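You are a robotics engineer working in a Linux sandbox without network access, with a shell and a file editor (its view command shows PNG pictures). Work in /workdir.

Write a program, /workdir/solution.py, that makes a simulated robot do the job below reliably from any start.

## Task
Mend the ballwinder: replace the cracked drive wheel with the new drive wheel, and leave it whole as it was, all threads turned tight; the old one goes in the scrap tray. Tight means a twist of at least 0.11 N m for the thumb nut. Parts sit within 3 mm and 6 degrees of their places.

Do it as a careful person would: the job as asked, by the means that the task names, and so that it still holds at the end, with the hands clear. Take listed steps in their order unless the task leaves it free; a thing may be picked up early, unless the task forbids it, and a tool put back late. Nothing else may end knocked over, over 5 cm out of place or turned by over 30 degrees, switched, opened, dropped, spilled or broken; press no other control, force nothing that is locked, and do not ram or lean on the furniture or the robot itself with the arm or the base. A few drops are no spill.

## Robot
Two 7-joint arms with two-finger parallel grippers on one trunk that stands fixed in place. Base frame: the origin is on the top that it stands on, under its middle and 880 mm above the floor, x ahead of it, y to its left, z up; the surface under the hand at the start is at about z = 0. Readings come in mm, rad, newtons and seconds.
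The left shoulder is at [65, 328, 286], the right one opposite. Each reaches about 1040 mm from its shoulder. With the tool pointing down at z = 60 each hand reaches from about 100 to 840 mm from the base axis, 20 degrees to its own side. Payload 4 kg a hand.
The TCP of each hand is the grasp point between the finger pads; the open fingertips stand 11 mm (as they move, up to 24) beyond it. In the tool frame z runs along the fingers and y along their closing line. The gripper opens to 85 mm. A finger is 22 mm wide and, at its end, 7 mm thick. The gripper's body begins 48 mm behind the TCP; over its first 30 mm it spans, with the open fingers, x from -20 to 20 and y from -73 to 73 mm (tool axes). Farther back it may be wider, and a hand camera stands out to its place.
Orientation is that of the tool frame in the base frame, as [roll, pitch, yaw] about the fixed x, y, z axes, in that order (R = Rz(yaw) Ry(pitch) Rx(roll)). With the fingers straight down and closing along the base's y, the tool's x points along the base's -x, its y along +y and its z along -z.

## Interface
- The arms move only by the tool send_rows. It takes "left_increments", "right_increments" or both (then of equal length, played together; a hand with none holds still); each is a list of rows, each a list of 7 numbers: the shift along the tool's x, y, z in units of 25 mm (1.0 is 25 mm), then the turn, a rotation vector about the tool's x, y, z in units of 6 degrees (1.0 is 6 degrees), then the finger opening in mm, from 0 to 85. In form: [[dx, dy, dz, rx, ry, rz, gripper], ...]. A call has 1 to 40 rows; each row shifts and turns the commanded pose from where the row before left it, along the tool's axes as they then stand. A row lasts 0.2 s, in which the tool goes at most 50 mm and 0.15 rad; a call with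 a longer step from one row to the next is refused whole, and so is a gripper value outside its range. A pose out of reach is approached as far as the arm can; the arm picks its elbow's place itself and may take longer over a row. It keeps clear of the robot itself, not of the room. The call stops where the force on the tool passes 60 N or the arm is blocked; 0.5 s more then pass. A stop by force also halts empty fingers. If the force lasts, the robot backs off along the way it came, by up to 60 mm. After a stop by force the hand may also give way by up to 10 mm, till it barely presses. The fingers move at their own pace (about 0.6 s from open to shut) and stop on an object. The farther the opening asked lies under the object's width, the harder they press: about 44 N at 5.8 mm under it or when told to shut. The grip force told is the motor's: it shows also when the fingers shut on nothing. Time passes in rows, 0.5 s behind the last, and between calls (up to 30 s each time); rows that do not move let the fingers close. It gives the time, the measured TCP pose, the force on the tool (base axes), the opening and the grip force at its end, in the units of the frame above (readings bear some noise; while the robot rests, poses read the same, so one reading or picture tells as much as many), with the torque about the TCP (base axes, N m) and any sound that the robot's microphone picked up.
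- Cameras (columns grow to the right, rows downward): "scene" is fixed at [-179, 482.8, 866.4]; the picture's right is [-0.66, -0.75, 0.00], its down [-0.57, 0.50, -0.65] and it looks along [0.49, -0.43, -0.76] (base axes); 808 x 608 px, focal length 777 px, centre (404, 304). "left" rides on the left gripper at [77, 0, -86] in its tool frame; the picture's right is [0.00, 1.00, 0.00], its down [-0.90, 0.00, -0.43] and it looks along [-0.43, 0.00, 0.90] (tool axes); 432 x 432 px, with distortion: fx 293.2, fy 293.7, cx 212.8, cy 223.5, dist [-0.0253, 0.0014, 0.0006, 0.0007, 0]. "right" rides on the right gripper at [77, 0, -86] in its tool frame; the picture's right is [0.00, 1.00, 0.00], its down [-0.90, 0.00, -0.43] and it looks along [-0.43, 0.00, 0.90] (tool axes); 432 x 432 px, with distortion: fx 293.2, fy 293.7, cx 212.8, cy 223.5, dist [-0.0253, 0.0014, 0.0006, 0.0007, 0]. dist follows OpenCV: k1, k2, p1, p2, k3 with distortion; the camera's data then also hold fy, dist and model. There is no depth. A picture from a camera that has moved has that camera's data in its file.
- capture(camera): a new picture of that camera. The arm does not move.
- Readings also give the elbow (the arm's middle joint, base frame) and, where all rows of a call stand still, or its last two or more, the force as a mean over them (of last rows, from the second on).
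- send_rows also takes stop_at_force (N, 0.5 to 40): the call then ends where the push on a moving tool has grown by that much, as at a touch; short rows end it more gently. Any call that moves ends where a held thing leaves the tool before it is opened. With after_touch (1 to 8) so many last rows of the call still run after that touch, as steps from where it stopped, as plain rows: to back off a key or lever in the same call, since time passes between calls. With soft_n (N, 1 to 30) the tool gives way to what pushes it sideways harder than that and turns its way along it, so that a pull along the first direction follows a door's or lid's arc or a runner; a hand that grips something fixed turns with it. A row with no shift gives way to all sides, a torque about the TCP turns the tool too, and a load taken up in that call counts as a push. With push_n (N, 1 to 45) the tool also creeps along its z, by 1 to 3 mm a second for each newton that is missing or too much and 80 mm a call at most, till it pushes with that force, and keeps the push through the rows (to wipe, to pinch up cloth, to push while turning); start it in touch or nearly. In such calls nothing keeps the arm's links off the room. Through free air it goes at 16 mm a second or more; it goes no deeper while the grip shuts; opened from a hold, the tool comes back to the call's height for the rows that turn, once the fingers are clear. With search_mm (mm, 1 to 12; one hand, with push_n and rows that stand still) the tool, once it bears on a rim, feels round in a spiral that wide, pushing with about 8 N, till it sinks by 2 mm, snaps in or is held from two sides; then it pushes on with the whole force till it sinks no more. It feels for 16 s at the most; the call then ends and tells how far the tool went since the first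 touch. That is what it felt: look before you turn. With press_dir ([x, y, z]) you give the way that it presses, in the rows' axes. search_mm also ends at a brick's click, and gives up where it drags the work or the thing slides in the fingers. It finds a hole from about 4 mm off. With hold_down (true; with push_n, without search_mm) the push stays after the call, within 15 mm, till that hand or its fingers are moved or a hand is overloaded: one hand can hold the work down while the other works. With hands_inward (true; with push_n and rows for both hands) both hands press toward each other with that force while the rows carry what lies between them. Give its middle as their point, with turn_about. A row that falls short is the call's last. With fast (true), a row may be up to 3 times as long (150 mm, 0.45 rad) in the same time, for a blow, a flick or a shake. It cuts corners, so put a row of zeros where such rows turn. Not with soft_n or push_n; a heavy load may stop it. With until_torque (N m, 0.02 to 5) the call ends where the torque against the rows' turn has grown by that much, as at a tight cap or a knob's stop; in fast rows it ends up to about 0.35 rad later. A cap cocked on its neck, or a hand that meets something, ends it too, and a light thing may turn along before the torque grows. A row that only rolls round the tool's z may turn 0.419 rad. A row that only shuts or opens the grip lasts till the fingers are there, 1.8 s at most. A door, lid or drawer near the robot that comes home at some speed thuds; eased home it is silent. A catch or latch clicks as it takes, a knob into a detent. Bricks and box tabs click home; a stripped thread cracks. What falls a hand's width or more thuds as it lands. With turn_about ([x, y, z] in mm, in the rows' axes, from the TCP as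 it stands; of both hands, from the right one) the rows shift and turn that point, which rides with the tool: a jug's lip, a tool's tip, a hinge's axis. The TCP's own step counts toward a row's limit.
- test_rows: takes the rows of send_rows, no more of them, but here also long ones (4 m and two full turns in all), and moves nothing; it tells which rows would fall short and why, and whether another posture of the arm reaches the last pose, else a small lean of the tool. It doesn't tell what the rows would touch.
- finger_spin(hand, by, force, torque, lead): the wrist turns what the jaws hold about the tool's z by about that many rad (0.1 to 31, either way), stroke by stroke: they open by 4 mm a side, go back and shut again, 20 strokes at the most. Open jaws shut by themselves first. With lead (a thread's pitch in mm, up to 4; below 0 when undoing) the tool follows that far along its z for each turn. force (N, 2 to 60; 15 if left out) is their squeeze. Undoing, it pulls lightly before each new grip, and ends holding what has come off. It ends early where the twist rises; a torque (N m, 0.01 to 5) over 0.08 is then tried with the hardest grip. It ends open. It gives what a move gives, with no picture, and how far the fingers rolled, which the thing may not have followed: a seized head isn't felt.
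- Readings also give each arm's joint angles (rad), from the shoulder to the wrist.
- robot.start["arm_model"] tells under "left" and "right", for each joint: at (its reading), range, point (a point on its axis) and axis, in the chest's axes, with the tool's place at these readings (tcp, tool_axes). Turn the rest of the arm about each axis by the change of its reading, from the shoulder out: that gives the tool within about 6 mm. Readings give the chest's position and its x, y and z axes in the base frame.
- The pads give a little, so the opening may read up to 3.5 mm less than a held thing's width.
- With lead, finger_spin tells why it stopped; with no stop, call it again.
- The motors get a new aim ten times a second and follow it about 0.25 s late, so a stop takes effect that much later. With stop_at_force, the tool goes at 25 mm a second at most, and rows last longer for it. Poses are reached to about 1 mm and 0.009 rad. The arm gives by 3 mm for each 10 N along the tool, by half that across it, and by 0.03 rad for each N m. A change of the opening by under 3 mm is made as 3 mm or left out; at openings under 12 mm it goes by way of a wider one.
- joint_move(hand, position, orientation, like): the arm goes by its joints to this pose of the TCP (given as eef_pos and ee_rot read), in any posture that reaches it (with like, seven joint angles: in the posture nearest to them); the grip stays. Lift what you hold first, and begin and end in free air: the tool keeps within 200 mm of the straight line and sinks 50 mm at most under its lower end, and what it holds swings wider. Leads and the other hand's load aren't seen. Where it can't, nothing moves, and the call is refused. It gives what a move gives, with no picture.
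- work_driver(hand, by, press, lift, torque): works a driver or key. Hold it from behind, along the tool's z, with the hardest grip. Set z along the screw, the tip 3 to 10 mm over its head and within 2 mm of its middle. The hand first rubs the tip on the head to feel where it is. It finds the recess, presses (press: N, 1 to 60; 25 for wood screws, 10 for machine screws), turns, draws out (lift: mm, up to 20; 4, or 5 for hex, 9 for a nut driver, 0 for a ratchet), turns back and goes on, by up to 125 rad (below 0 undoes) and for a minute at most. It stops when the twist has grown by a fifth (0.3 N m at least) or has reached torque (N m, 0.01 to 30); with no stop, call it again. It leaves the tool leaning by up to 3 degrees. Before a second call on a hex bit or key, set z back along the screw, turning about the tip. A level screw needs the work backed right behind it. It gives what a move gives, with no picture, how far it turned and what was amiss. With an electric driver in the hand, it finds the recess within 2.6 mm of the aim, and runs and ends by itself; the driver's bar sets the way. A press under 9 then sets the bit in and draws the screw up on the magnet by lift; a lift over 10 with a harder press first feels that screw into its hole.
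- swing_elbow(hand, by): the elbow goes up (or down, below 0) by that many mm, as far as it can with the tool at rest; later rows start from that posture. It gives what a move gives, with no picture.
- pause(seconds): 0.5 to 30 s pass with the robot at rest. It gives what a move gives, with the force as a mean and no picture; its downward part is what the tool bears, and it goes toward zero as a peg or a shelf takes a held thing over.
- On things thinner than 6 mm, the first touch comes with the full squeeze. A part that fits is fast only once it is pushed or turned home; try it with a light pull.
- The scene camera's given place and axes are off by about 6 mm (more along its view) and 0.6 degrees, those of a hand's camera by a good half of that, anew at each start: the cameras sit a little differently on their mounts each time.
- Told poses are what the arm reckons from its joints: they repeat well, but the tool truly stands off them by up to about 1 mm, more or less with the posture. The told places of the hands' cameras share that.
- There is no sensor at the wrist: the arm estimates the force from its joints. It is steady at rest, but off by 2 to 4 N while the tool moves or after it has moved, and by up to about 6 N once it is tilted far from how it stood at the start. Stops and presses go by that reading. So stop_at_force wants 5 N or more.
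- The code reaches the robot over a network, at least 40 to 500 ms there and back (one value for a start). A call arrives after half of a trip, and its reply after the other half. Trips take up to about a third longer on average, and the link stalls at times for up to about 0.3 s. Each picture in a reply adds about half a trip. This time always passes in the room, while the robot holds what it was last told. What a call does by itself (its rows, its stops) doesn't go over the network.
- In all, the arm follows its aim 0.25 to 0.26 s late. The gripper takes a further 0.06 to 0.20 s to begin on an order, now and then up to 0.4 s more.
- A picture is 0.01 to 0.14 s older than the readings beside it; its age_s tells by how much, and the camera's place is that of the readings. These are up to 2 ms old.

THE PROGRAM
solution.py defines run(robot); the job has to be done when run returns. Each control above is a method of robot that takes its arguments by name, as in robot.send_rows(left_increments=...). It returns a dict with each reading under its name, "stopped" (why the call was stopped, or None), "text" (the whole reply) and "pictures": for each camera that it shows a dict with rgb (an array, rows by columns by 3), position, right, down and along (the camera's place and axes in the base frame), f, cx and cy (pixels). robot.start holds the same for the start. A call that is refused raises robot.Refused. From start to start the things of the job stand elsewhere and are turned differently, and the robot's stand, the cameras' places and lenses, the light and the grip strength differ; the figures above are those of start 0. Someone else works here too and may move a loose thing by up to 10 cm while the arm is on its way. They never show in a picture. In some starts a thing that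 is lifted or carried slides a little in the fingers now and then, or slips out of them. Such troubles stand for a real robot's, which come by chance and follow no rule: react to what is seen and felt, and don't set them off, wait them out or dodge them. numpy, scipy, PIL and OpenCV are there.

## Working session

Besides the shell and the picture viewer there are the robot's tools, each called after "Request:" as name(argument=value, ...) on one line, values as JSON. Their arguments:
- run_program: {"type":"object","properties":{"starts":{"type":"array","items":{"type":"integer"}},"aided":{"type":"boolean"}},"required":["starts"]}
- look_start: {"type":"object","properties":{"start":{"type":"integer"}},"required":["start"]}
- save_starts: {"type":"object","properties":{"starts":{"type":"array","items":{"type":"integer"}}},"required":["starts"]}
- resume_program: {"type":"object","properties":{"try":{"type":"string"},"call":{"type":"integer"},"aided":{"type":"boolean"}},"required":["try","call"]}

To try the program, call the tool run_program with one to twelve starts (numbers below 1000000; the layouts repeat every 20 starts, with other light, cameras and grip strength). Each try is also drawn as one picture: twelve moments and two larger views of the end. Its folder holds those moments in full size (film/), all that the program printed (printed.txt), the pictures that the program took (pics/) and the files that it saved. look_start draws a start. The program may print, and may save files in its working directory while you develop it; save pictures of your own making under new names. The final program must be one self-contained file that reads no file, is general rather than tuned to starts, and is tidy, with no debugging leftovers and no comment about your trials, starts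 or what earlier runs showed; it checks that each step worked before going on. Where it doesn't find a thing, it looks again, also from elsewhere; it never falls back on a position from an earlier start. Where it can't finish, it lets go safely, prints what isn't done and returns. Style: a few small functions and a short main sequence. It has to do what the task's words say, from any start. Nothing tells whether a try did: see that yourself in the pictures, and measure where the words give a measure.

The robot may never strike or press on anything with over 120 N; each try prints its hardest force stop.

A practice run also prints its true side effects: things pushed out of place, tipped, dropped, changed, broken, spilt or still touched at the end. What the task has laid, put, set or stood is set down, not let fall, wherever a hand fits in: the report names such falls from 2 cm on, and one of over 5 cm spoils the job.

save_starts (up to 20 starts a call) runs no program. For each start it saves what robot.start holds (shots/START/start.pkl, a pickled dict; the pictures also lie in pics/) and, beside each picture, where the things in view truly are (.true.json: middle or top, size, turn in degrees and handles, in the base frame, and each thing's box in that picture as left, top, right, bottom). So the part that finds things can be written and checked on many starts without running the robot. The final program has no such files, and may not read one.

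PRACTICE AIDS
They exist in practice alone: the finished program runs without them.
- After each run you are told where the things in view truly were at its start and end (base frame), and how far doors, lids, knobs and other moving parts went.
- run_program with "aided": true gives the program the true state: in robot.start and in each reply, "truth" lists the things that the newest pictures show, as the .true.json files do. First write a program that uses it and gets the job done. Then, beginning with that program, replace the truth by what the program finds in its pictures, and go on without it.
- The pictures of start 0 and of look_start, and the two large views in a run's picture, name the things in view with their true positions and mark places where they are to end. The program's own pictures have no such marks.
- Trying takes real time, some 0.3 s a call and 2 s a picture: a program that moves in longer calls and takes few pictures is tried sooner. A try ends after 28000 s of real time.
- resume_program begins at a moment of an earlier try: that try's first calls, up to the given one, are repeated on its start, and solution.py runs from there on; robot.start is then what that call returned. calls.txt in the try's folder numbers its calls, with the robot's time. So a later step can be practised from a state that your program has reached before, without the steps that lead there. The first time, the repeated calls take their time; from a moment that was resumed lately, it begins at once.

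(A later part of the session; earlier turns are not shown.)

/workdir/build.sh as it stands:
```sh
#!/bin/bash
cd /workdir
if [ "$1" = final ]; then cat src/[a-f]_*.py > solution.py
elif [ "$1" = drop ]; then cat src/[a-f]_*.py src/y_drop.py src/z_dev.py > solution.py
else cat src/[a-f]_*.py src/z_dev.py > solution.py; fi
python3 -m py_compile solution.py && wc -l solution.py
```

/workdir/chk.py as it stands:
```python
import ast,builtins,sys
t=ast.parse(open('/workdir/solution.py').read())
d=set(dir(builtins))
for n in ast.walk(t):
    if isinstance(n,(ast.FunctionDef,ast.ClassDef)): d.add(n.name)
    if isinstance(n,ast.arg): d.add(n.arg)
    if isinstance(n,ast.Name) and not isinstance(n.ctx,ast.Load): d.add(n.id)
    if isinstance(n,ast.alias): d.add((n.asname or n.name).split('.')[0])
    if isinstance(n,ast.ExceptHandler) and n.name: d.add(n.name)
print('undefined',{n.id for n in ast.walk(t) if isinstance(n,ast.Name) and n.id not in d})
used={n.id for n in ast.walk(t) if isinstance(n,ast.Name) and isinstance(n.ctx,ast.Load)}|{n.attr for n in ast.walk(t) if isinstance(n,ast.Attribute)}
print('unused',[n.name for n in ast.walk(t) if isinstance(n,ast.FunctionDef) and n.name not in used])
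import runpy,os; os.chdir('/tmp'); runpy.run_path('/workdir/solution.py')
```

```bash
cd /workdir && cat src/d_find.py src/e_hand.py
```

```text
# How far a fit may shift along x, y, z and turn about them
LEVEL = (6, 6, 0.01, 0.01, 0.01, 6)  # a thing that stands level at a known height
ROUGH = (6, 6, 10, 0.01, 0.01, 6)    # the same, where the height or the camera's place is in doubt
FREE = (6, 6, 10, 3, 3, 6)           # a thing that lies as it fell


def fit_pose(views, shape, guess, others, spread=LEVEL):
    """The pose near the guess that fits the views, and the share of the outline that is met."""
    step, share = adjust(views, lambda step: [(shape, nudged(guess, step), others)], spread, (7, 4, 2.5))
    where = nudged(guess, step)
    seen, whole = (sum(len(outline(view, shape, where, hiders).points) for view in views) for hiders in (others, ()))
    return where, share * min(1, seen / (0.4 * whole + 1))


def best_fits(view, shape, starts, offsets, others, spread):
    """Shift each start to where its outline has most contrast, and fit the likeliest."""
    hits = []
    for where in starts:
        line = outline(view, shape, where, others, spacing=7)
        if len(line.points) < 6:
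            continue
        pixels = view.project(apply(where, line.points) + offsets[:, None])
        score = np.zeros(len(offsets))
        for shade in set(line.shades):
            chosen = line.shades == shade
            spots, across = pixels[:, chosen], 3 * line.normals[chosen]
            contrast = view.sample(shade, spots - across) - view.sample(shade, spots + across)
            score += np.tanh(contrast / (10 * EDGE_FLOOR[shade])).sum(axis=1)
        hits.append((score.max() / (len(line.points) + 6), shifted(where, *offsets[score.argmax()])))
    hits.sort(key=lambda hit: -hit[0])
    return [fit_pose([view], shape, where, others, spread) for _, where in hits[:6]]


def best_of(fits):
    return max(fits, key=lambda fit: fit[1], default=(pose(), 0.0))


def search(view, shape, guess, others, radius, repeat, spread):
    """Fits of a shape within the radius of the guess, turned about the vertical by up to half its repeat."""
    def grid(reach, step):
        marks = np.arange(-int(reach / step), int(reach / step) + 1) * step
        return np.array([(x, y, 0) for x in marks for y in marks], float)

    turns = np.arange(-repeat / 2, repeat / 2, 6) if repeat else [0]
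    starts = [nudged(guess, np.r_[tile, 0, 0, turn]) for tile in grid(radius + 31, 64) for turn in turns]
    body = np.vstack([piece.points for piece in shape])
    return [(where, share * min(1, view.clear(view.project(apply(where, body))).mean() / 0.7))
            for where, share in best_fits(view, shape, starts, grid(min(radius, 32), 4), others, spread)]


def search_fingers(view, shape, hold):
    """How a thing that has slid or swung between the pads sits in the tool frame, and how well that fits."""
    view = copy.copy(view)
    view.tool = inverse(upright(*apply(view.tool, (0, 0, FINGERTIP - 4)), yaw_of(view.tool))) @ view.tool
    starts = [pose(turn=(0, swing, 0)) @ view.tool @ hold for swing in range(-55, 56, 5)]
    offsets = np.array([(x, 0, -z) for x in range(-12, 13, 2) for z in range(0, 27, 2)], float)
    where, share = best_of(best_fits(view, shape, starts, offsets, (), (2, 0.3, 2, 0.01, 4, 0.01)))
    return inverse(view.tool) @ where, share


# ---------------------------------------------------------------- moving

class Mishap(Exception):
    """A step did not work out; it can be tried again."""


class Stuck(Exception):
    """The job cannot go on."""


def grip_row(opening):
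    return [0, 0, 0, 0, 0, 0, opening]


def pose_along(start, goal, share):
    between = start @ pose(turn=turn_between(start, goal) * share)
    between[:3, 3] += (goal[:3, 3] - start[:3, 3]) * share
    return between


def rows_between(start, goal, opening, stride=45):
    shift, turn = goal[:3, 3] - start[:3, 3], turn_between(start, goal)
    count = int(max(np.linalg.norm(shift) / stride, np.linalg.norm(turn) / 8.3)) + 1
    return [[*(pose_along(start, goal, index / count)[:3, :3].T @ shift / count / 25),
             *(turn / count / 6), opening] for index in range(count)]


def hand_points(opening):
    """Points on the underside of the fingers, the gripper's body and the camera, in the tool frame."""
    body = [(x, y, -48) for x in (-20, 0, 20) for y in np.linspace(-73, 73, 11)]
    wrist = [(x, y, -78) for x in (-45, -30, 30, 45) for y in np.linspace(-45, 45, 7)]
    camera = [(x, y, -68) for x in (55, 70, 85, 100) for y in np.linspace(-24, 24, 5)]
    return np.vstack([*finger_solids(opening), body, wrist, camera])


class Hand:
    """One arm with its gripper and camera."""

    def __init__(self, robot, bench, side, home, posture):
        self.robot, self.bench, self.side = robot, bench, side
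        self.home, self.posture = home, posture  # a tool pose in free air, and about the joint angles there
        self.sign = 1 if side == "left" else -1
        self.shoulder = np.array([60, 330 * self.sign])
        self.reading, self.heard = robot.start, ""
        self.opening = 85
        self.mount = Mount(robot.start["pictures"][side], self.tool)
        self.load = None  # the thing in the fingers
        self.hold = None  # its pose in the tool frame
        self.first_view = None  # the picture of it as it was gripped

    def read(self, name):
        return np.asarray(self.reading[f"{self.side}_{name}"], float)

    @property
    def tool(self):
        where = pose(self.read("eef_pos"))
        where[:3, :3] = Rotation.from_euler("xyz", self.read("ee_rot")).as_matrix()
        return where

    def bearing(self, where):
        """Direction and distance of a pose from the shoulder."""
        x, y = where[:2, 3] - self.shoulder
        return np.degrees(np.arctan2(y, x)), np.hypot(x, y)

    def wrist_angle(self, tool):
        """About where the last joint stands at this tool pose, from the middle of its range."""
        return wrapped(yaw_of(tool) - self.bearing(tool)[0])

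    def send(self, rows, **options):
        """Play the rows; returns why they were stopped, or None."""
        self.opening = rows[-1][6]
        for first in range(0, len(rows), 40):
            batch = [[float(value) for value in row] for row in rows[first:first + 40]]
            self.reading = self.robot.send_rows(**{self.side + "_increments": batch}, **options)
            self.heard += "".join(line for line in self.reading["text"].splitlines() if "heard" in line)
            if self.load:
                self.load.pose = self.tool @ self.hold
            if self.reading["stopped"]:
                break
        return self.reading["stopped"]

    def move(self, *goals, stride=45, **options):
        stops = [self.tool, *goals]
        return self.send([row for start, goal in zip(stops, stops[1:])
                          for row in rows_between(start, goal, self.opening, stride)], **options)

    def rise(self, height, **options):
        return self.move(shifted(self.tool, z=height), **options)

    def settle(self, goal):
        """Work off what the arm's friction leaves between the tool and its goal."""
        for _ in range(3):
            if np.linalg.norm(goal[:3, 3] - self.tool[:3, 3]) < 0.45:
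                break
            self.move(pose_along(self.tool, goal, 0.7))

    def fingers(self, opening):
        self.send([grip_row(opening)])

    def travel(self, goal):
        """Go to a pose: straight up as far as needed to clear the things, across, and straight down."""
        start = self.tool
        swing = self.wrist_angle(goal) - self.wrist_angle(start)
        way = [start, goal]
        if abs(swing) > 140:
            middle = pointing_down((start[:3, 3] + goal[:3, 3]) / 2, 0)
            yaw = self.bearing(middle)[0] + 180 + self.wrist_angle(start) + swing / 2
            way.insert(1, pointing_down(middle[:3, 3], yaw))
        body = hand_points(self.load.width if self.load else max(self.opening, self.read("gripper_width")))
        if self.load:
            body = np.vstack([body, apply(self.hold, self.load.body)])
        swept = [pose_along(a, b, share) for a, b in zip(way, way[1:]) for share in np.linspace(0, 1, 40)]
        points = np.array([apply(shifted(where, z=-where[2, 3]), body) for where in swept])
        height = self.bench.overlap(points, 10, self.load).max() + (25 if self.load else 10)
        way = [shifted(where, z=max(0, height - where[2, 3])) for where in way]
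        if self.move(*way, goal) or np.linalg.norm(goal[:3, 3] - self.tool[:3, 3]) > 40:
            raise Mishap(f"the {self.side} hand did not get where it was sent")

    def unwind(self):
        """Bring the arm into the posture that it works in."""
        self.rise(max(0, 400 - self.tool[2, 3]))
        high = shifted(self.home, z=400 - self.home[2, 3])
        try:
            self.reading = self.robot.joint_move(
                hand=self.side, position=high[:3, 3].tolist(), like=self.posture,
                orientation=Rotation.from_matrix(high[:3, :3]).as_euler("xyz").tolist())
        except self.robot.Refused:
            self.move(high)
        self.move(self.home)

    def look(self):
        picture = self.robot.capture(camera=self.side)["pictures"][self.side]
        return View(picture, self.tool, float(self.read("gripper_width")), self.mount)

    def look_from(self, xyz, yaw, tilt=0):
        self.travel(pointing_down(xyz, yaw, tilt))
        return self.look()
```

```bash
cd /workdir && sed -n 1,330p src/f_job.py
```

```text
# ---------------------------------------------------------------- finding the things

SURE = 0.4   # the share of its outline that has to be met for a thing to be seen where it is expected
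FOUND = 0.7  # the same for a thing that is searched for


def easy_yaw(hand):
    """The tool's yaw for round things and for looking round."""
    return -100 if hand.side == "right" else 70


def is_wheel(hand, thing):
    return thing in (hand.bench.old_wheel, hand.bench.new_wheel)


def glimpse(hand, thing, view):
    """Is the thing about where it is believed to be? If so, its pose is brought up to date."""
    where, share = fit_pose([view], thing.shape, thing.pose, hand.bench.around(thing))
    if share >= SURE:
        thing.pose = where
    return share >= SURE


def lookouts(hand, near):
    """Pictures from above, first of the given place and then of those round it, each with its place."""
    for x, y in ((0, 0), (0, -110), (0, 110), (-90, 0), (90, 0)):
        place = levelled(shifted(near, x, y), BOARD)
        distance = hand.bearing(place)[1]
        stand = hand.shoulder + (place[:2, 3] - hand.shoulder) * np.clip(distance, 240, 630) / distance
        hand.opening = 0 if hand.load else 85
        yield hand.look_from((*stand, 290), easy_yaw(hand)), place


def find(hand, thing, near):
    """Look for a thing that stands on the board."""
    for view, place in lookouts(hand, near):
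        others = [(hand.load.shape, hand.load.pose)] if hand.load else []
        where, share = best_of(search(view, thing.shape, place, others, 150, thing.repeat, ROUGH))
        if share >= FOUND:
            return levelled(where, BOARD)
    raise Stuck(f"the {thing.name} is nowhere to be seen")


def sightings(bench, thing, view, place):
    """Where the picture may show a part: standing or toppled, on the board or up on the winder."""
    winder = bench.base.pose @ pose((POST / 2, 0, 0))
    for fall in ((0, 0, 0), *thing.falls):
        lie, repeat = pose(turn=fall), 360 if any(fall) else thing.repeat
        for spot, height, radius in ((place, 0, 150), (winder, 30, 90), (winder, 65, 90)):
            guess = upright(*spot[:2, 3], BOARD + height - thing.bottom(lie), yaw_of(place)) @ lie
            yield from search(view, thing.shape, guess, bench.around(thing), radius, repeat, FREE)


def likeliest(bench, thing, fits):
    """The best few fits that lie in no other thing; one that is upright or rests on the board comes first."""
    def buried(where):
        points = np.maximum(apply(where, thing.body), (-np.inf, -np.inf, BOARD))
        return np.percentile(bench.overlap(points[:, None], 0, thing, bench.tray), 70) > 3

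    def doubt(fit):
        return min(abs(thing.bottom(fit[0]) - BOARD), 5) / 50 + (tilt_of(fit[0]) > 45) / 25 - fit[1]

    return sorted((fit for fit in fits if fit[1] > SURE and not buried(fit[0])), key=doubt)[:20]


def find_part(hand, thing):
    """Look for a part however it may lie; a sighting is checked from two more sides."""
    bench, others = hand.bench, hand.bench.around(thing)
    for view, place in lookouts(hand, thing.pose):
        views, fits = [view], likeliest(bench, thing, sightings(bench, thing, view, place))
        for yaw in easy_yaw(hand) + hand.sign * np.array([50, -40]):
            if fits:
                views.append(hand.look_from(apply(upright(*fits[0][0][:2, 3], 195, yaw), (-60, 0, 0)), yaw))
                fits = likeliest(bench, thing, [fit_pose(views, thing.shape, fit[0], others, FREE) for fit in fits])
        if fits and fits[0][1] >= FOUND:
            where, _ = fit_pose(views, thing.shape, fits[0][0], others, FREE)
            if tilt_of(where) >= ASKEW:
                return where
            where, _ = fit_pose(views, thing.shape, levelled(where, where[2, 3]), others, ROUGH)
            return levelled(where, BOARD if abs(where[2, 3] - BOARD) < 2.5 else where[2, 3])
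    raise Stuck(f"the {thing.name} is nowhere to be seen")


def check_base(bench, view):
    where, share = fit_pose([view], bench.base.shape, bench.base.pose, bench.around(bench.base))
    if share < 0.35 or apart(where, bench.base.pose) > 4:
        raise Mishap("the winder is not seen where it stood")


def calibrate(hand, views, things):
    """Fit the camera's mount together with the place of a group of things seen from several sides."""
    anchor, still = things[0].pose, hand.bench.around(*things)

    def scene(values):
        hand.mount.correction[:] = values[:6]
        motion = nudged(anchor, np.r_[values[6:8], 0, 0, 0, values[8]]) @ inverse(anchor)
        group = [(thing.shape, motion @ thing.pose) for thing in things]
        return [(shape, where, still + [other for other in group if other[0] is not shape])
                for shape, where in group]

    values, share = adjust(views, scene, (7, 7, 7, 1, 1, 1, 25, 25, 8), (14, 10, 7, 5, 3, 2))
    for thing, (_, where, _) in zip(things, scene(values)):
        thing.pose = where
    if share < 0.75:
        hand.mount.correction[:] = 0
        raise Mishap(f"the {hand.side} camera's pictures of the {things[0].name} do not agree")


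def spot_winder(hand):
    """Find the whole winder, by its cone and then by the things under it."""
    bench = hand.bench
    parts = [bench.old_wheel, bench.bridge, bench.cone]
    to_post = pose((-POST, 0, 0))
    whole = [Piece(apply(to_post @ seat, piece.points), piece.shade) for shape, seat in
             [(bench.base.shape, pose())] + [(part.shape, part.seat) for part in parts]
             for piece in shape if piece.shade != "hole"]
    for x, y in ((280, 0), (300, 150), (300, -200), (430, 0)):
        view = hand.look_from((x, y, 340), -90, 25)
        guess = upright(x, y + 50, BOARD + bench.cone.seat[2, 3])
        cones = [cone for cone, share in search(view, bench.cone.shape, guess, [], 260, 0, ROUGH) if share > SURE]
        where, share = best_of(fit for cone in cones
                               for fit in search(view, whole, levelled(cone, BOARD), [], 8, 360, ROUGH))
        if share >= FOUND:
            bench.base.pose = levelled(where, BOARD) @ to_post
            for part in parts + [bench.nut]:
                part.pose = bench.seat_of(part)
            return view
    raise Stuck("the ballwinder is nowhere to be seen")


def survey(hand):
    """Pictures of the winder from three sides."""
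    x, y = hand.bench.base.pose[:2, 3]
    hand.opening = 85
    return [hand.look_from((x + dx, y + dy * hand.sign, z), yaw * hand.sign) for dx, dy, z, yaw in
            ((15, 10, 215, 10), (0, -10, 230, 90), (-10, 10, 205, 170))]


def measure_crank(bench, views):
    """See which way the crank points on its seat."""
    crank, seat, others = bench.crank, bench.seat_of(bench.crank), bench.around(bench.crank)
    seen, _ = best_of(search(views[-2], crank.shape, seat, others, 0, 360, LEVEL))
    where, share = fit_pose(views, crank.shape, upright(*seat[:3, 3], yaw_of(seen)), others, (0.01,) * 5 + (6,))
    if share < SURE:
        raise Mishap("the crank is not to be seen on the winder")
    crank.pose = where


def measure_winder(hand, _):
    """Find the winder, calibrate the camera on it, and note how the crank points."""
    bench = hand.bench
    views = [spot_winder(hand), *survey(hand)]
    calibrate(hand, views, [bench.base, bench.old_wheel, bench.bridge, bench.cone, bench.nut])
    measure_crank(bench, views)
    bench.crank.seat = inverse(bench.base.pose) @ bench.crank.pose
    bench.board = bench.base.pose


def measure_again(hand, stray):
    """See whether the winder or its crank has been moved, while the stray part may be anywhere."""
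    bench, base = hand.bench, hand.bench.base
    views = survey(hand)
    where, share = fit_pose(views, base.shape, base.pose, bench.around(base, stray))
    if share < 0.6:
        bench.move_base(find(hand, base, base.pose))
        raise Mishap("the winder had been moved")
    if apart(where, base.pose) > 1.5:
        bench.move_base(where)
    if stray is bench.nut:
        measure_crank(bench, views)


def measure_new_wheel(hand, _):
    """Find the new wheel and calibrate the camera on it."""
    wheel = hand.bench.new_wheel
    wheel.pose = find(hand, wheel, hand.bench.board @ wheel.berth)
    x, y = wheel.pose[:2, 3]
    away = hand.bearing(wheel.pose)[0]
    views = [hand.look_from((x + 30, y, z), away + yaw) for z, yaw in ((220, 220), (200, 130), (180, 40))]
    calibrate(hand, views, [wheel])


# ---------------------------------------------------------------- handling the parts

def grasps_from_above(hand, thing, destination):
    """Tool poses for a standing part. A wheel near the shoulder is taken with the wrist leaning away."""
    tilt = 0
    if thing.repeat:
        yaws = yaw_of(thing.pose) + np.arange(0, 360, thing.repeat)
        yaws = sorted(yaws, key=lambda yaw: abs(wrapped(yaw - easy_yaw(hand))))[:1]
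    elif is_wheel(hand, thing):
        nearest = min(hand.bearing(thing.pose)[1], hand.bearing(destination)[1])
        tilt = np.clip((275 - nearest) / 4, 0, 28)
        yaws = hand.bearing(thing.pose)[0] + hand.sign * np.array([45, 25, 65])
    else:
        yaws = easy_yaw(hand) + np.array([0, -25, 25, -50, 50, -75, 75, 100])
    pinch = np.add(thing.pinch, (0, 0, 11 * np.sin(np.radians(tilt))))
    return [thing.pose @ pointing_down(pinch, yaw - yaw_of(thing.pose), tilt) @ pose((0, 0, -FINGERTIP))
            for yaw in yaws]


def grasps_from_the_side(hand, thing):
    """Tool poses for a toppled part, leaning toward its top as far as the wrist has room by the shoulder."""
    x, y, z = apply(thing.pose, thing.neck)
    pinch = x, y, max(z - 8, thing.bottom(thing.pose) + 4.5)
    foot = np.degrees(np.arctan2(-thing.pose[1, 2], -thing.pose[0, 2]))
    tools = [pointing_down(pinch, foot, tilt) @ pose((-6, 0, -FINGERTIP)) for tilt in (-30, -15, 0)]
    return [tool for tool in tools[:-1] if hand.bearing(tool @ pose((0, 0, -310)))[1] > 260] + tools[-1:]


def grasp_pose(hand, thing, destination):
    """The tool pose to grip a part with: the first that has room, or else the one with most."""
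    tools = grasps_from_the_side(hand, thing) if thing.toppled else grasps_from_above(hand, thing, destination)
    body = hand_points(thing.width + 14)
    overlaps = hand.bench.overlap(np.array([apply(tool, body) for tool in tools]), 4, thing)
    return tools[int(np.argmin(np.maximum(overlaps, 0)))]


def holding(hand, thing):
    return abs(hand.read("gripper_width") - thing.width) < 6


def reach_for(hand, thing, destination):
    """Bring the open fingers round the thing, going by fresh pictures of it."""
    hand.opening = thing.width + 14
    above = grasp_pose(hand, thing, destination)
    hand.travel(shifted(above, z=thing.clearance))
    if not glimpse(hand, thing, hand.look()):
        raise Mishap(f"the {thing.name} was not where it had been")
    aimed, grasp = thing.pose, grasp_pose(hand, thing, destination)
    hand.move(shifted(grasp, z=hand.tool[2, 3] - grasp[2, 3]))
    if hand.move(grasp, stride=10, stop_at_force=9):
        raise Mishap(f"the fingers met something on their way down to the {thing.name}")
    hand.settle(grasp)
    if not glimpse(hand, thing, hand.look()) or apart(aimed, thing.pose) > 3:
        raise Mishap(f"the {thing.name} is not between the fingers")


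def take_hold(hand, thing):
    """Note how the gripped thing sits in the fingers, which have centred it."""
    if not holding(hand, thing):
        raise Mishap(f"the fingers missed the {thing.name}")
    hold = inverse(hand.tool) @ thing.pose
    off_middle = apply(hold, thing.neck if thing.toppled else thing.pinch)[1]
    hand.load, hand.hold = thing, shifted(hold, y=-off_middle)
    hand.first_view = hand.look()


def check_grip(hand):
    if not holding(hand, hand.load):
        raise Mishap(f"the {hand.load.name} slipped out of the fingers")


def follow_slide(hand, view):
    """See whether the load has sunk or swung in the fingers, and bring the hold up to date."""
    thing = hand.load
    check_grip(hand)
    if likeness(hand.first_view, view, thing.shape, hand.hold) < 0.3:
        hold, share = search_fingers(view, thing.shape, hand.hold)
        seen = hand.tool @ hold
        if share > 0.55:
            thing.pose = seen if tilt_of(seen) > ASKEW else shifted(thing.pose, z=seen[2, 3] - thing.pose[2, 3])
            hand.hold, hand.first_view = inverse(hand.tool) @ thing.pose, view


def draw_up(hand):
    """Draw the load straight up: off the spindle or the post, or clear of the board."""
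    bench, thing = hand.bench, hand.load
    height = 20 if bench.laid_aside(thing) else max(BOARD + POST_TOP + 12 - thing.bottom(thing.pose), 5)
    if hand.rise(height, stride=5, stop_at_force=22 if thing is bench.cone else 14):
        raise Mishap(f"the {thing.name} did not come up with the fingers")
    check_grip(hand)


def pick_up(hand, thing, destination):
    if thing is hand.bench.nut and hand.bench.on_winder(thing):
        undo_nut(hand)
    else:
        reach_for(hand, thing, destination)
        hand.fingers(0)
    take_hold(hand, thing)
    draw_up(hand)


def tool_for(hand, where):
    """The tool pose that puts the load there. A round thing gets the turn that suits the arm."""
    thing, tool = hand.load, where @ inverse(hand.hold)
    wanted = hand.bearing(where)[0] + hand.sign * 45 if is_wheel(hand, thing) else easy_yaw(hand)
    turn = 0 if thing.repeat else wrapped(wanted + 180 - yaw_of(tool))
    return where @ upright(yaw=turn) @ inverse(hand.hold)


def release(hand, where):
    """Open the fingers, draw them up, and see that the thing has stayed there."""
    thing, hand.load = hand.load, None
    thing.pose = upright(*where[:3, 3], yaw_of(thing.pose))
    hand.fingers(thing.width + 14)
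    hand.rise(thing.clearance)
    if not glimpse(hand, thing, hand.look()):
        raise Mishap(f"the {thing.name} is not seen where it was let go")


def set_aside(hand):
    """Set the load down: the cracked wheel in the tray, any other part on a free place of the board."""
    bench, thing = hand.bench, hand.load
    scrap = thing is bench.old_wheel
    where = shifted(bench.tray.pose, z=TRAY_FLOOR) if scrap else bench.free_place(thing)
    hand.travel(tool_for(hand, shifted(where, z=35)))
    view = hand.look()
    follow_slide(hand, view)
    if scrap:
        if not glimpse(hand, bench.tray, view):
            bench.tray.pose = find(hand, bench.tray, bench.tray.pose)
        where = shifted(bench.tray.pose, z=TRAY_FLOOR)
    hand.travel(tool_for(hand, shifted(where, z=35)))
    touched = hand.move(tool_for(hand, shifted(where, z=-12)), stride=5, stop_at_force=6)
    check_grip(hand)
    if not touched or thing.pose[2, 3] > where[2, 3] + (14 if scrap else 25):
        raise Mishap(f"the {thing.name} did not come to stand where it should")
    release(hand, where)


def let_go(hand):
    """Lower whatever is still held until it bears on something, open the fingers and draw them up."""
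    if hand.load and holding(hand, hand.load):
        hand.rise(BOARD - 15 - hand.load.bottom(hand.load.pose), stride=5, stop_at_force=6)
    hand.load = None
    hand.fingers(max(hand.opening, 43))
    hand.rise(max(0, 200 - hand.tool[2, 3]), stride=20)
```

```bash
cd /workdir && sed -n 331,700p src/f_job.py; cat src/y_drop.py; cat src/z_dev.py
```

```text
def tip_up(hand, thing):
    """Take a toppled part and set it down where the bridge is laid aside, so near upright that it stands up."""
    place = hand.bench.free_place(hand.bench.bridge)
    pick_up(hand, thing, place)
    tool = pointing_down(place[:3, 3], easy_yaw(hand), min(180 - tilt_of(hand.hold), 45))
    hand.travel(shifted(tool, z=BOARD + 30 - thing.bottom(tool @ hand.hold)))
    let_go(hand)
    hand.unwind()


def lower_onto_seat(hand, height, slack):
    """Thread the load over the spindle or the post, down to that height above its seat, within the slack."""
    bench, thing = hand.bench, hand.load
    seat = bench.seat_of(thing)
    hand.travel(tool_for(hand, shifted(seat, z=POST_TOP + 25 - thing.seat[2, 3])))
    view = hand.look()
    follow_slide(hand, view)
    if tilt_of(thing.pose) > ASKEW:
        raise Mishap(f"the {thing.name} has swung in the fingers")
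    check_base(bench, view)
    above = tool_for(hand, shifted(seat, z=POST_TOP + 6 - thing.seat[2, 3]))
    if not hand.move(above, stride=5, stop_at_force=7):
        hand.settle(above)
        hand.rise(seat[2, 3] + height - 5 - thing.pose[2, 3], stride=5, stop_at_force=7)
    check_grip(hand)
    if thing.pose[2, 3] > seat[2, 3] + height + slack:
        hand.send([grip_row(0)] * 5, push_n=10, search_mm=4, press_dir=(-hand.tool[2, :3]).tolist())
    if thing.pose[2, 3] > seat[2, 3] + height + slack:
        raise Mishap(f"the {thing.name} does not go down onto its seat")


def seated(bench, thing):
    seat = bench.seat_of(thing)
    turned = abs(wrapped(yaw_of(thing.pose) - yaw_of(seat))) if thing is bench.crank else 0
    return apart(thing.pose, seat) < 2.5 and turned < 4


def mount(hand, thing):
    """Put a part on its seat; the cone is pressed home."""
    bench = hand.bench
    pick_up(hand, thing, bench.seat_of(thing))
    hand.heard = ""
    lower_onto_seat(hand, 0, 7)
    if thing is bench.cone:
        hand.send([grip_row(0)] * 12, push_n=32)
        hand.rise(3)
        if "snap" not in hand.heard:
            raise Mishap("the cone did not snap home")
    release(hand, bench.seat_of(thing))
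    if not seated(bench, thing):
        raise Mishap(f"the {thing.name} does not sit as it should")


def take_off(hand, thing):
    """Take a part off the winder and lay it aside."""
    bench = hand.bench
    if thing is bench.old_wheel and bench.tray.pose is None:
        bench.tray.pose = find(hand, bench.tray, bench.board @ upright(-280, -100))
    if not bench.laid_aside(thing):
        pick_up(hand, thing, bench.tray.pose if thing is bench.old_wheel else bench.free_place(thing))
        set_aside(hand)


# ---------------------------------------------------------------- the thumb nut

STROKE = 96     # the fingers swing this far between the crank's knob and the cone
THREAD = 6.3    # how high above its seat the nut leaves the thread
NUT_GAP = 36    # the opening in which the fingers swing back round the nut
TWIST = 0.3     # N m: ends a stroke; well over the 0.11 asked for, and over the noise of the reading


def roll(angle, opening, step=24):
    """Rows that turn the tool about its own axis; above 0 they tighten. Shut fingers follow the thread."""
    count = int(np.ceil(abs(angle) / step))
    advance = 0 if opening else angle / 360 * PITCH
    return [[0, 0, advance / count / 25, 0, 0, angle / count / 6, opening]] * count


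def stroke_start(bench, way, height):
    """The tool pose round the nut from which a stroke begins; way is 1 to tighten and -1 to undo."""
    behind = yaw_of(bench.base.pose) + 180
    middle = behind + wrapped(yaw_of(bench.seat_of(bench.crank)) - behind) / 2
    x, y, z = apply(bench.seat_of(bench.nut), bench.nut.pinch)
    return pointing_down((x, y, z + np.clip(height, 0, THREAD) + FINGERTIP), middle + way * STROKE / 2)


def undo_nut(hand):
    """Unscrew the nut until it follows a light pull; it ends in the fingers."""
    bench, nut = hand.bench, hand.bench.nut
    stroke = [grip_row(0)] + roll(-STROKE, 0) + [grip_row(NUT_GAP)] + roll(STROKE, NUT_GAP)
    height = nut.pose[2, 3] - bench.seat_of(nut)[2, 3]
    start, hand.opening = stroke_start(bench, -1, height), NUT_GAP
    hand.travel(shifted(start, z=45))
    check_base(bench, hand.look())
    if hand.move(start, stride=10, stop_at_force=9):
        raise Mishap("the fingers met something on their way down to the thumb nut")
    for _ in range(12):
        hand.settle(start)
        hand.send(stroke * 4)
        height += 4 * STROKE / 360 * PITCH
        start = stroke_start(bench, -1, height)
        hand.fingers(0)
        if not holding(hand, nut):
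            raise Mishap("the fingers missed the thumb nut")
        before = hand.tool[2, 3]
        hand.rise(5, stride=2)
        if hand.tool[2, 3] - before > 2.2:
            nut.pose = shifted(bench.seat_of(nut), z=THREAD + hand.tool[2, 3] - before)
            return
        hand.send([[0, 0, 5 / 25, 0, 0, 0, 0]])
        hand.fingers(NUT_GAP)
    raise Stuck("the thumb nut does not come off")


def screw_down(hand):
    """Turn the nut until it ends three strokes of four; returns how far it has gone down by then."""
    depth, stops = 0, []
    hand.fingers(NUT_GAP)
    hand.move(stroke_start(hand.bench, 1, THREAD))
    while sum(stops[-4:]) < 3:
        if len(stops) >= 40:
            raise Mishap("the thumb nut does not get tight")
        hand.settle(stroke_start(hand.bench, 1, THREAD - depth))
        hand.fingers(0)
        start = hand.tool
        stopped = hand.send(roll(STROKE, 0), until_torque=TWIST)
        stops.append("torque" in (stopped or ""))
        angle = np.clip(turn_between(start, hand.tool)[2], 1, STROKE) if stopped else STROKE
        depth += angle / 360 * PITCH
        hand.send([grip_row(NUT_GAP)] + roll(-angle, NUT_GAP))
    return depth


def fit_nut(hand, nut):
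    """Set the nut on the end of the thread and screw it tight."""
    bench = hand.bench
    if not bench.on_winder(nut) and not seated(bench, bench.crank):
        persist(mount, hand, bench.crank)
    pick_up(hand, nut, bench.seat_of(nut))
    lower_onto_seat(hand, THREAD, 3)
    hand.load = None
    if screw_down(hand) < THREAD - 1.5:
        raise Mishap("the thumb nut binds before it is down")
    nut.pose = bench.seat_of(nut)
    hand.rise(nut.clearance)
    if not glimpse(hand, nut, hand.look()) or apart(nut.pose, bench.seat_of(nut)) > 3:
        raise Mishap("the thumb nut is not seen on its seat")


# ---------------------------------------------------------------- the job

def inspect(hand, _):
    """Look the winder over, and leave the hand clear above it."""
    bench = hand.bench
    views = survey(hand)
    hand.rise(60)
    for thing in (bench.new_wheel, bench.bridge, bench.cone, bench.crank, bench.nut):
        thing.pose, share = fit_pose(views, thing.shape, bench.seat_of(thing), bench.around(thing))
        if share < SURE or not seated(bench, thing):
            print(f"Not sure that the {thing.name} sits as it should.")


def step_back(hand, _):
    """Make room for the other hand."""
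    hand.travel(pointing_down((345, 390 * hand.sign + 60, 320), easy_yaw(hand)))


def empty_hand(hand):
    """Lay aside a part that is still held from above; else just let go."""
    if hand.load and holding(hand, hand.load) and tilt_of(hand.hold) > 120:
        draw_up(hand)
        set_aside(hand)
    else:
        let_go(hand)


def take_stock(hand, thing):
    """Find the winder and a part anew, and set the part straight if it has fallen."""
    measure_again(hand, thing)
    thing.pose = find_part(hand, thing)
    if thing.toppled:
        tip_up(hand, thing)
        raise Mishap(f"the {thing.name} had toppled")
    if tilt_of(thing.pose) >= ASKEW:
        pick_up(hand, thing, thing.pose)
        set_aside(hand)


def persist(step, hand, thing):
    """Carry out a step; after a mishap empty the hand, find the thing anew and begin the step again."""
    for attempt in range(10):
        try:
            if attempt:
                empty_hand(hand)
            if attempt and thing:
                take_stock(hand, thing)
            return step(hand, thing)
        except Mishap as mishap:
            print(f"Once more: {mishap}.")
    raise Stuck("that step failed again and again")


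def run(robot):
    bench = Bench()
    left = Hand(robot, bench, "left", pointing_down((340, 450, 330), 70, 20), [-0.4, 0.2, 0, 1.6, 0, 1.3, 2.2])
    right = Hand(robot, bench, "right", pointing_down((280, 0, 340), -90, 25), [1.0, 0.3, 0, 1.5, 0, 1.3, 0.6])
    left.unwind()
    right.unwind()
    steps = [(measure_winder, right, None),
             *[(take_off, right, part) for part in (bench.nut, bench.crank, bench.cone, bench.bridge, bench.old_wheel)],
             (step_back, right, None), (measure_new_wheel, left, None),
             (mount, left, bench.new_wheel), (step_back, left, None),
             *[(mount, right, part) for part in (bench.bridge, bench.cone, bench.crank)],
             (fit_nut, right, bench.nut), (inspect, right, None)]
    for number, (step, hand, thing) in enumerate(steps):
        try:
            persist(step, hand, thing)
        except (Stuck, robot.Refused) as trouble:
            let_go(hand)
            left_over = [f"{step.__name__} ({thing.name})" for step, _, thing in steps[number:] if thing]
            print(f"Stopped: {trouble}. Not done: {', '.join(left_over) or 'the last look'}.")
            return
    print("The new wheel is in, the winder is whole and the cracked wheel lies in the scrap tray.")


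# ================= development only: drop things on purpose
import random
DROPS = {"todo": None}
PLANS = {(307, 340): [("crank", 0), ("thumb nut", 1, "far")],
         (266, 378): [("cone", 0, "far"), ("crank", 1, "far")],
         (348, 255): [("thumb nut", 0, "far"), ("cone", 1, "far")],
         (275, 257): [("bridge", 0), ("new wheel", 1, "far"), ("cracked wheel", 0, "far"), ("bridge", 1, "far")]}
def drop(hand, key):
    log("   >> DROP", key, hand.load.pose[:3, 3])
    hand.send([grip_row(hand.load.width + 8), grip_row(hand.load.width + 8), grip_row(hand.load.width + 8), grip_row(0)])
_draw_up = draw_up
def draw_up(hand):
    if DROPS["todo"] is None:
        c = [t for t in hand.robot.start["truth"] if t["name"] == "drive wheel"][0]["centre"]
        DROPS["todo"] = list(min(PLANS.items(), key=lambda kv: np.hypot(kv[0][0] - c[0], kv[0][1] - c[1]))[1])
    key = (hand.load.name, int(not hand.bench.on_winder(hand.load)))
    straight = tilt_of(hand.load.pose) < 5
    _draw_up(hand)
    if key in DROPS["todo"] and straight:
        DROPS["todo"].remove(key)
        hand.rise(random.uniform(0, 15), stride=5)
        drop(hand, key)
        check_grip(hand)
    elif key + ("far",) in DROPS["todo"] and straight and (hand.bench.on_winder(hand.load) or hand.bench.new_wheel.pose is not None):
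        DROPS["todo"].remove(key + ("far",))
        seat = hand.bench.seat_of(hand.load)
        a = random.uniform(-1.2, 0.3); r = random.uniform(15, 70)
        if hand.load is hand.bench.cone: a = random.uniform(-0.3, 0.3); r = random.uniform(55, 75)
        hand.travel(tool_for(hand, shifted(seat, r * np.cos(a), r * np.sin(a), 150 - seat[2, 3])))
        drop(hand, key)
        check_grip(hand)


# ================= development only
import functools, pickle, traceback
np.set_printoptions(precision=1, suppress=True, linewidth=200)
TN = {"base": "ballwinder base", "scrap tray": "scrap tray", "cracked wheel": "cracked drive wheel", "new wheel": "drive wheel",
      "bridge": "winder bridge", "cone": "winder cone", "crank": "winder crank", "thumb nut": "thumb nut"}
CEN = {"base": (35, 0, 59.5), "scrap tray": (0, 0, 13), "cracked wheel": (0, 0, 13), "new wheel": (0, 0, 13), "bridge": (0, 0, 5),
       "cone": (0, 0, 45), "crank": (16.8, 0, 25), "thumb nut": (0, 0, 11.5)}
DEV = dict(n=0, truth={}, log=open("log.txt", "w"))
_print = print
def log(*a):
    _print(*a, file=DEV["log"], flush=True)
def err(thing, where=None):
    t = DEV["truth"].get(TN[thing.name]); where = thing.pose if where is None else where
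    if t is None or where is None: return "?"
    e = apply(where, CEN[thing.name]) - t["centre"]
    y = " yaw%+.1f" % ((yaw_of(where) - t["yaw"] + thing.repeat / 4) % (min(thing.repeat, 180)) - thing.repeat / 4) if thing.repeat else ""
    return "err%s%s%s" % (e, y, " TILT%d" % t["tilt"] if t["tilt"] > 2 else "")
def _look(self):
    r = self.robot.capture(camera=self.side)
    view = View(r["pictures"][self.side], self.tool, float(self.read("gripper_width")), self.mount)
    DEV["truth"] = {t["name"]: t for t in r.get("truth", []) if "centre" in t}
    DEV["n"] += 1
    pickle.dump(dict(self.reading, pictures=r["pictures"], truth=r.get("truth", []), mount=self.mount.correction.copy(), told=self.mount.told,
                     poses={t.name: t.pose for t in self.bench.things}, load=self.load and self.load.name), open("v%03d.pkl" % DEV["n"], "wb"))
    return view
Hand.look = _look
def wrap(name, after):
    f = globals()[name]
    @functools.wraps(f)
    def g(*a, **k):
        r = f(*a, **k)
        log("%5.0f v%03d %s" % (a[0].reading["time"], DEV["n"], name), *after(r, *a, **k))
        return r
    globals()[name] = g
_fit_pose = fit_pose
def fit_pose(*a, **k):
    r = _fit_pose(*a, **k); DEV["share"] = r[1]; return r
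wrap("glimpse", lambda r, h, t, v: (t.name, "%.2f" % DEV["share"], err(t)))
wrap("find", lambda r, h, t, *a: (t.name, err(t, r)))
wrap("empty_hand", lambda r, h: ())
wrap("measure_again", lambda r, h, t: (">> base", err(h.bench.base), "crank", err(h.bench.crank)))
wrap("find_part", lambda r, h, t: (">> found", t.name, r[:3, 3], "tilt %.0f" % tilt_of(r), err(t, r)))
_let_go = let_go
def let_go(h):
    if h.load and holding(h, h.load): log("   >> let go", h.load.name, "tilt %.0f" % tilt_of(h.load.pose), h.read("joint angles"), h.read("elbow"))
    _let_go(h)
wrap("calibrate", lambda r, h, v, ts: (np.round(h.mount.correction * (1, 1, 1, 10, 10, 10), 1), err(ts[0])))
wrap("measure_winder", lambda r, h, _: (err(h.bench.crank),))
wrap("inspect", lambda r, h, _: [err(t) for t in h.bench.things[3:]])
wrap("follow_slide", lambda r, h, v: ("SLID", h.load.name, err(h.load), "tilt %.0f" % tilt_of(h.load.pose)) if h.first_view is v else ())
wrap("take_hold", lambda r, h, t: (t.name, err(t, h.tool @ h.hold), "w", h.read("gripper_width"), h.read("gripper_force")))
wrap("lower_onto_seat", lambda r, h, d, sl: ("base", err(h.bench.base), "end", h.load.pose[:3, 3] - h.bench.seat_of(h.load)[:3, 3], h.read("contact_force")))
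wrap("screw_down", lambda r, h: ("%.2f" % r, h.read("joint angles")))
_likeness = likeness
def likeness(a, b, shape, hold):
    r = _likeness(a, b, shape, hold)
    t = [t for t in DEV["bench"].things if t.shape is shape][0]
    log("      v%03d likeness %.2f" % (DEV["n"], r), t.name, err(t)); return r
_init = Bench.__init__
def init(self): _init(self); DEV["bench"] = self
Bench.__init__ = init
_empty = empty_hand
def empty_hand(h):
    h.look(); t = DEV["thing"] or h.bench.base; tr = DEV["truth"].get(TN[t.name])
    log("   !!", t.name, "believed", t.pose is not None and t.pose[:3, 3], "tool", h.tool[:3, 3], "w", h.read("gripper_width"), "true", tr and (tr["centre"], tr["yaw"], tr["tilt"], tr["foot_top_z"]))
    _empty(h)
_persist = persist
def persist(step, h, t):
    DEV["thing"] = t; return _persist(step, h, t)
_send = Hand.send
def send(self, rows, **o):
    r = _send(self, rows, **o)
    t = [l for l in self.reading["text"].splitlines() if "heard" in l or "short" in l or "left the" in l]
    if t or (r and "as much as was asked" not in r): log("%5.0f     send" % self.reading["time"], t, r and r.split(";")[0][:110], self.load and self.load.pose[:3, 3])
    return r
Hand.send = send
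_run = run
def run(robot):
    try: _run(robot)
    except Exception:
        log(traceback.format_exc()); _print(traceback.format_exc().splitlines()[-1])
    for n, t in DEV["truth"].items():
        if n in TN.values(): log("END", n, t["centre"], t["yaw"], t["tilt"], t["foot_top_z"])
def print(*a):
    log("   >>", *a)
    if "Once more" in str(a[0]) or "Not " in str(a[0]) or "Error" in str(a[0]) or "Stuck" in str(a[0]) or "Mishap" in str(a[0]): _print(*a)
```

```bash
cd /workdir && ./build.sh drop && python3 chk.py
```

```text
1281 solution.py
undefined set()
unused []
```

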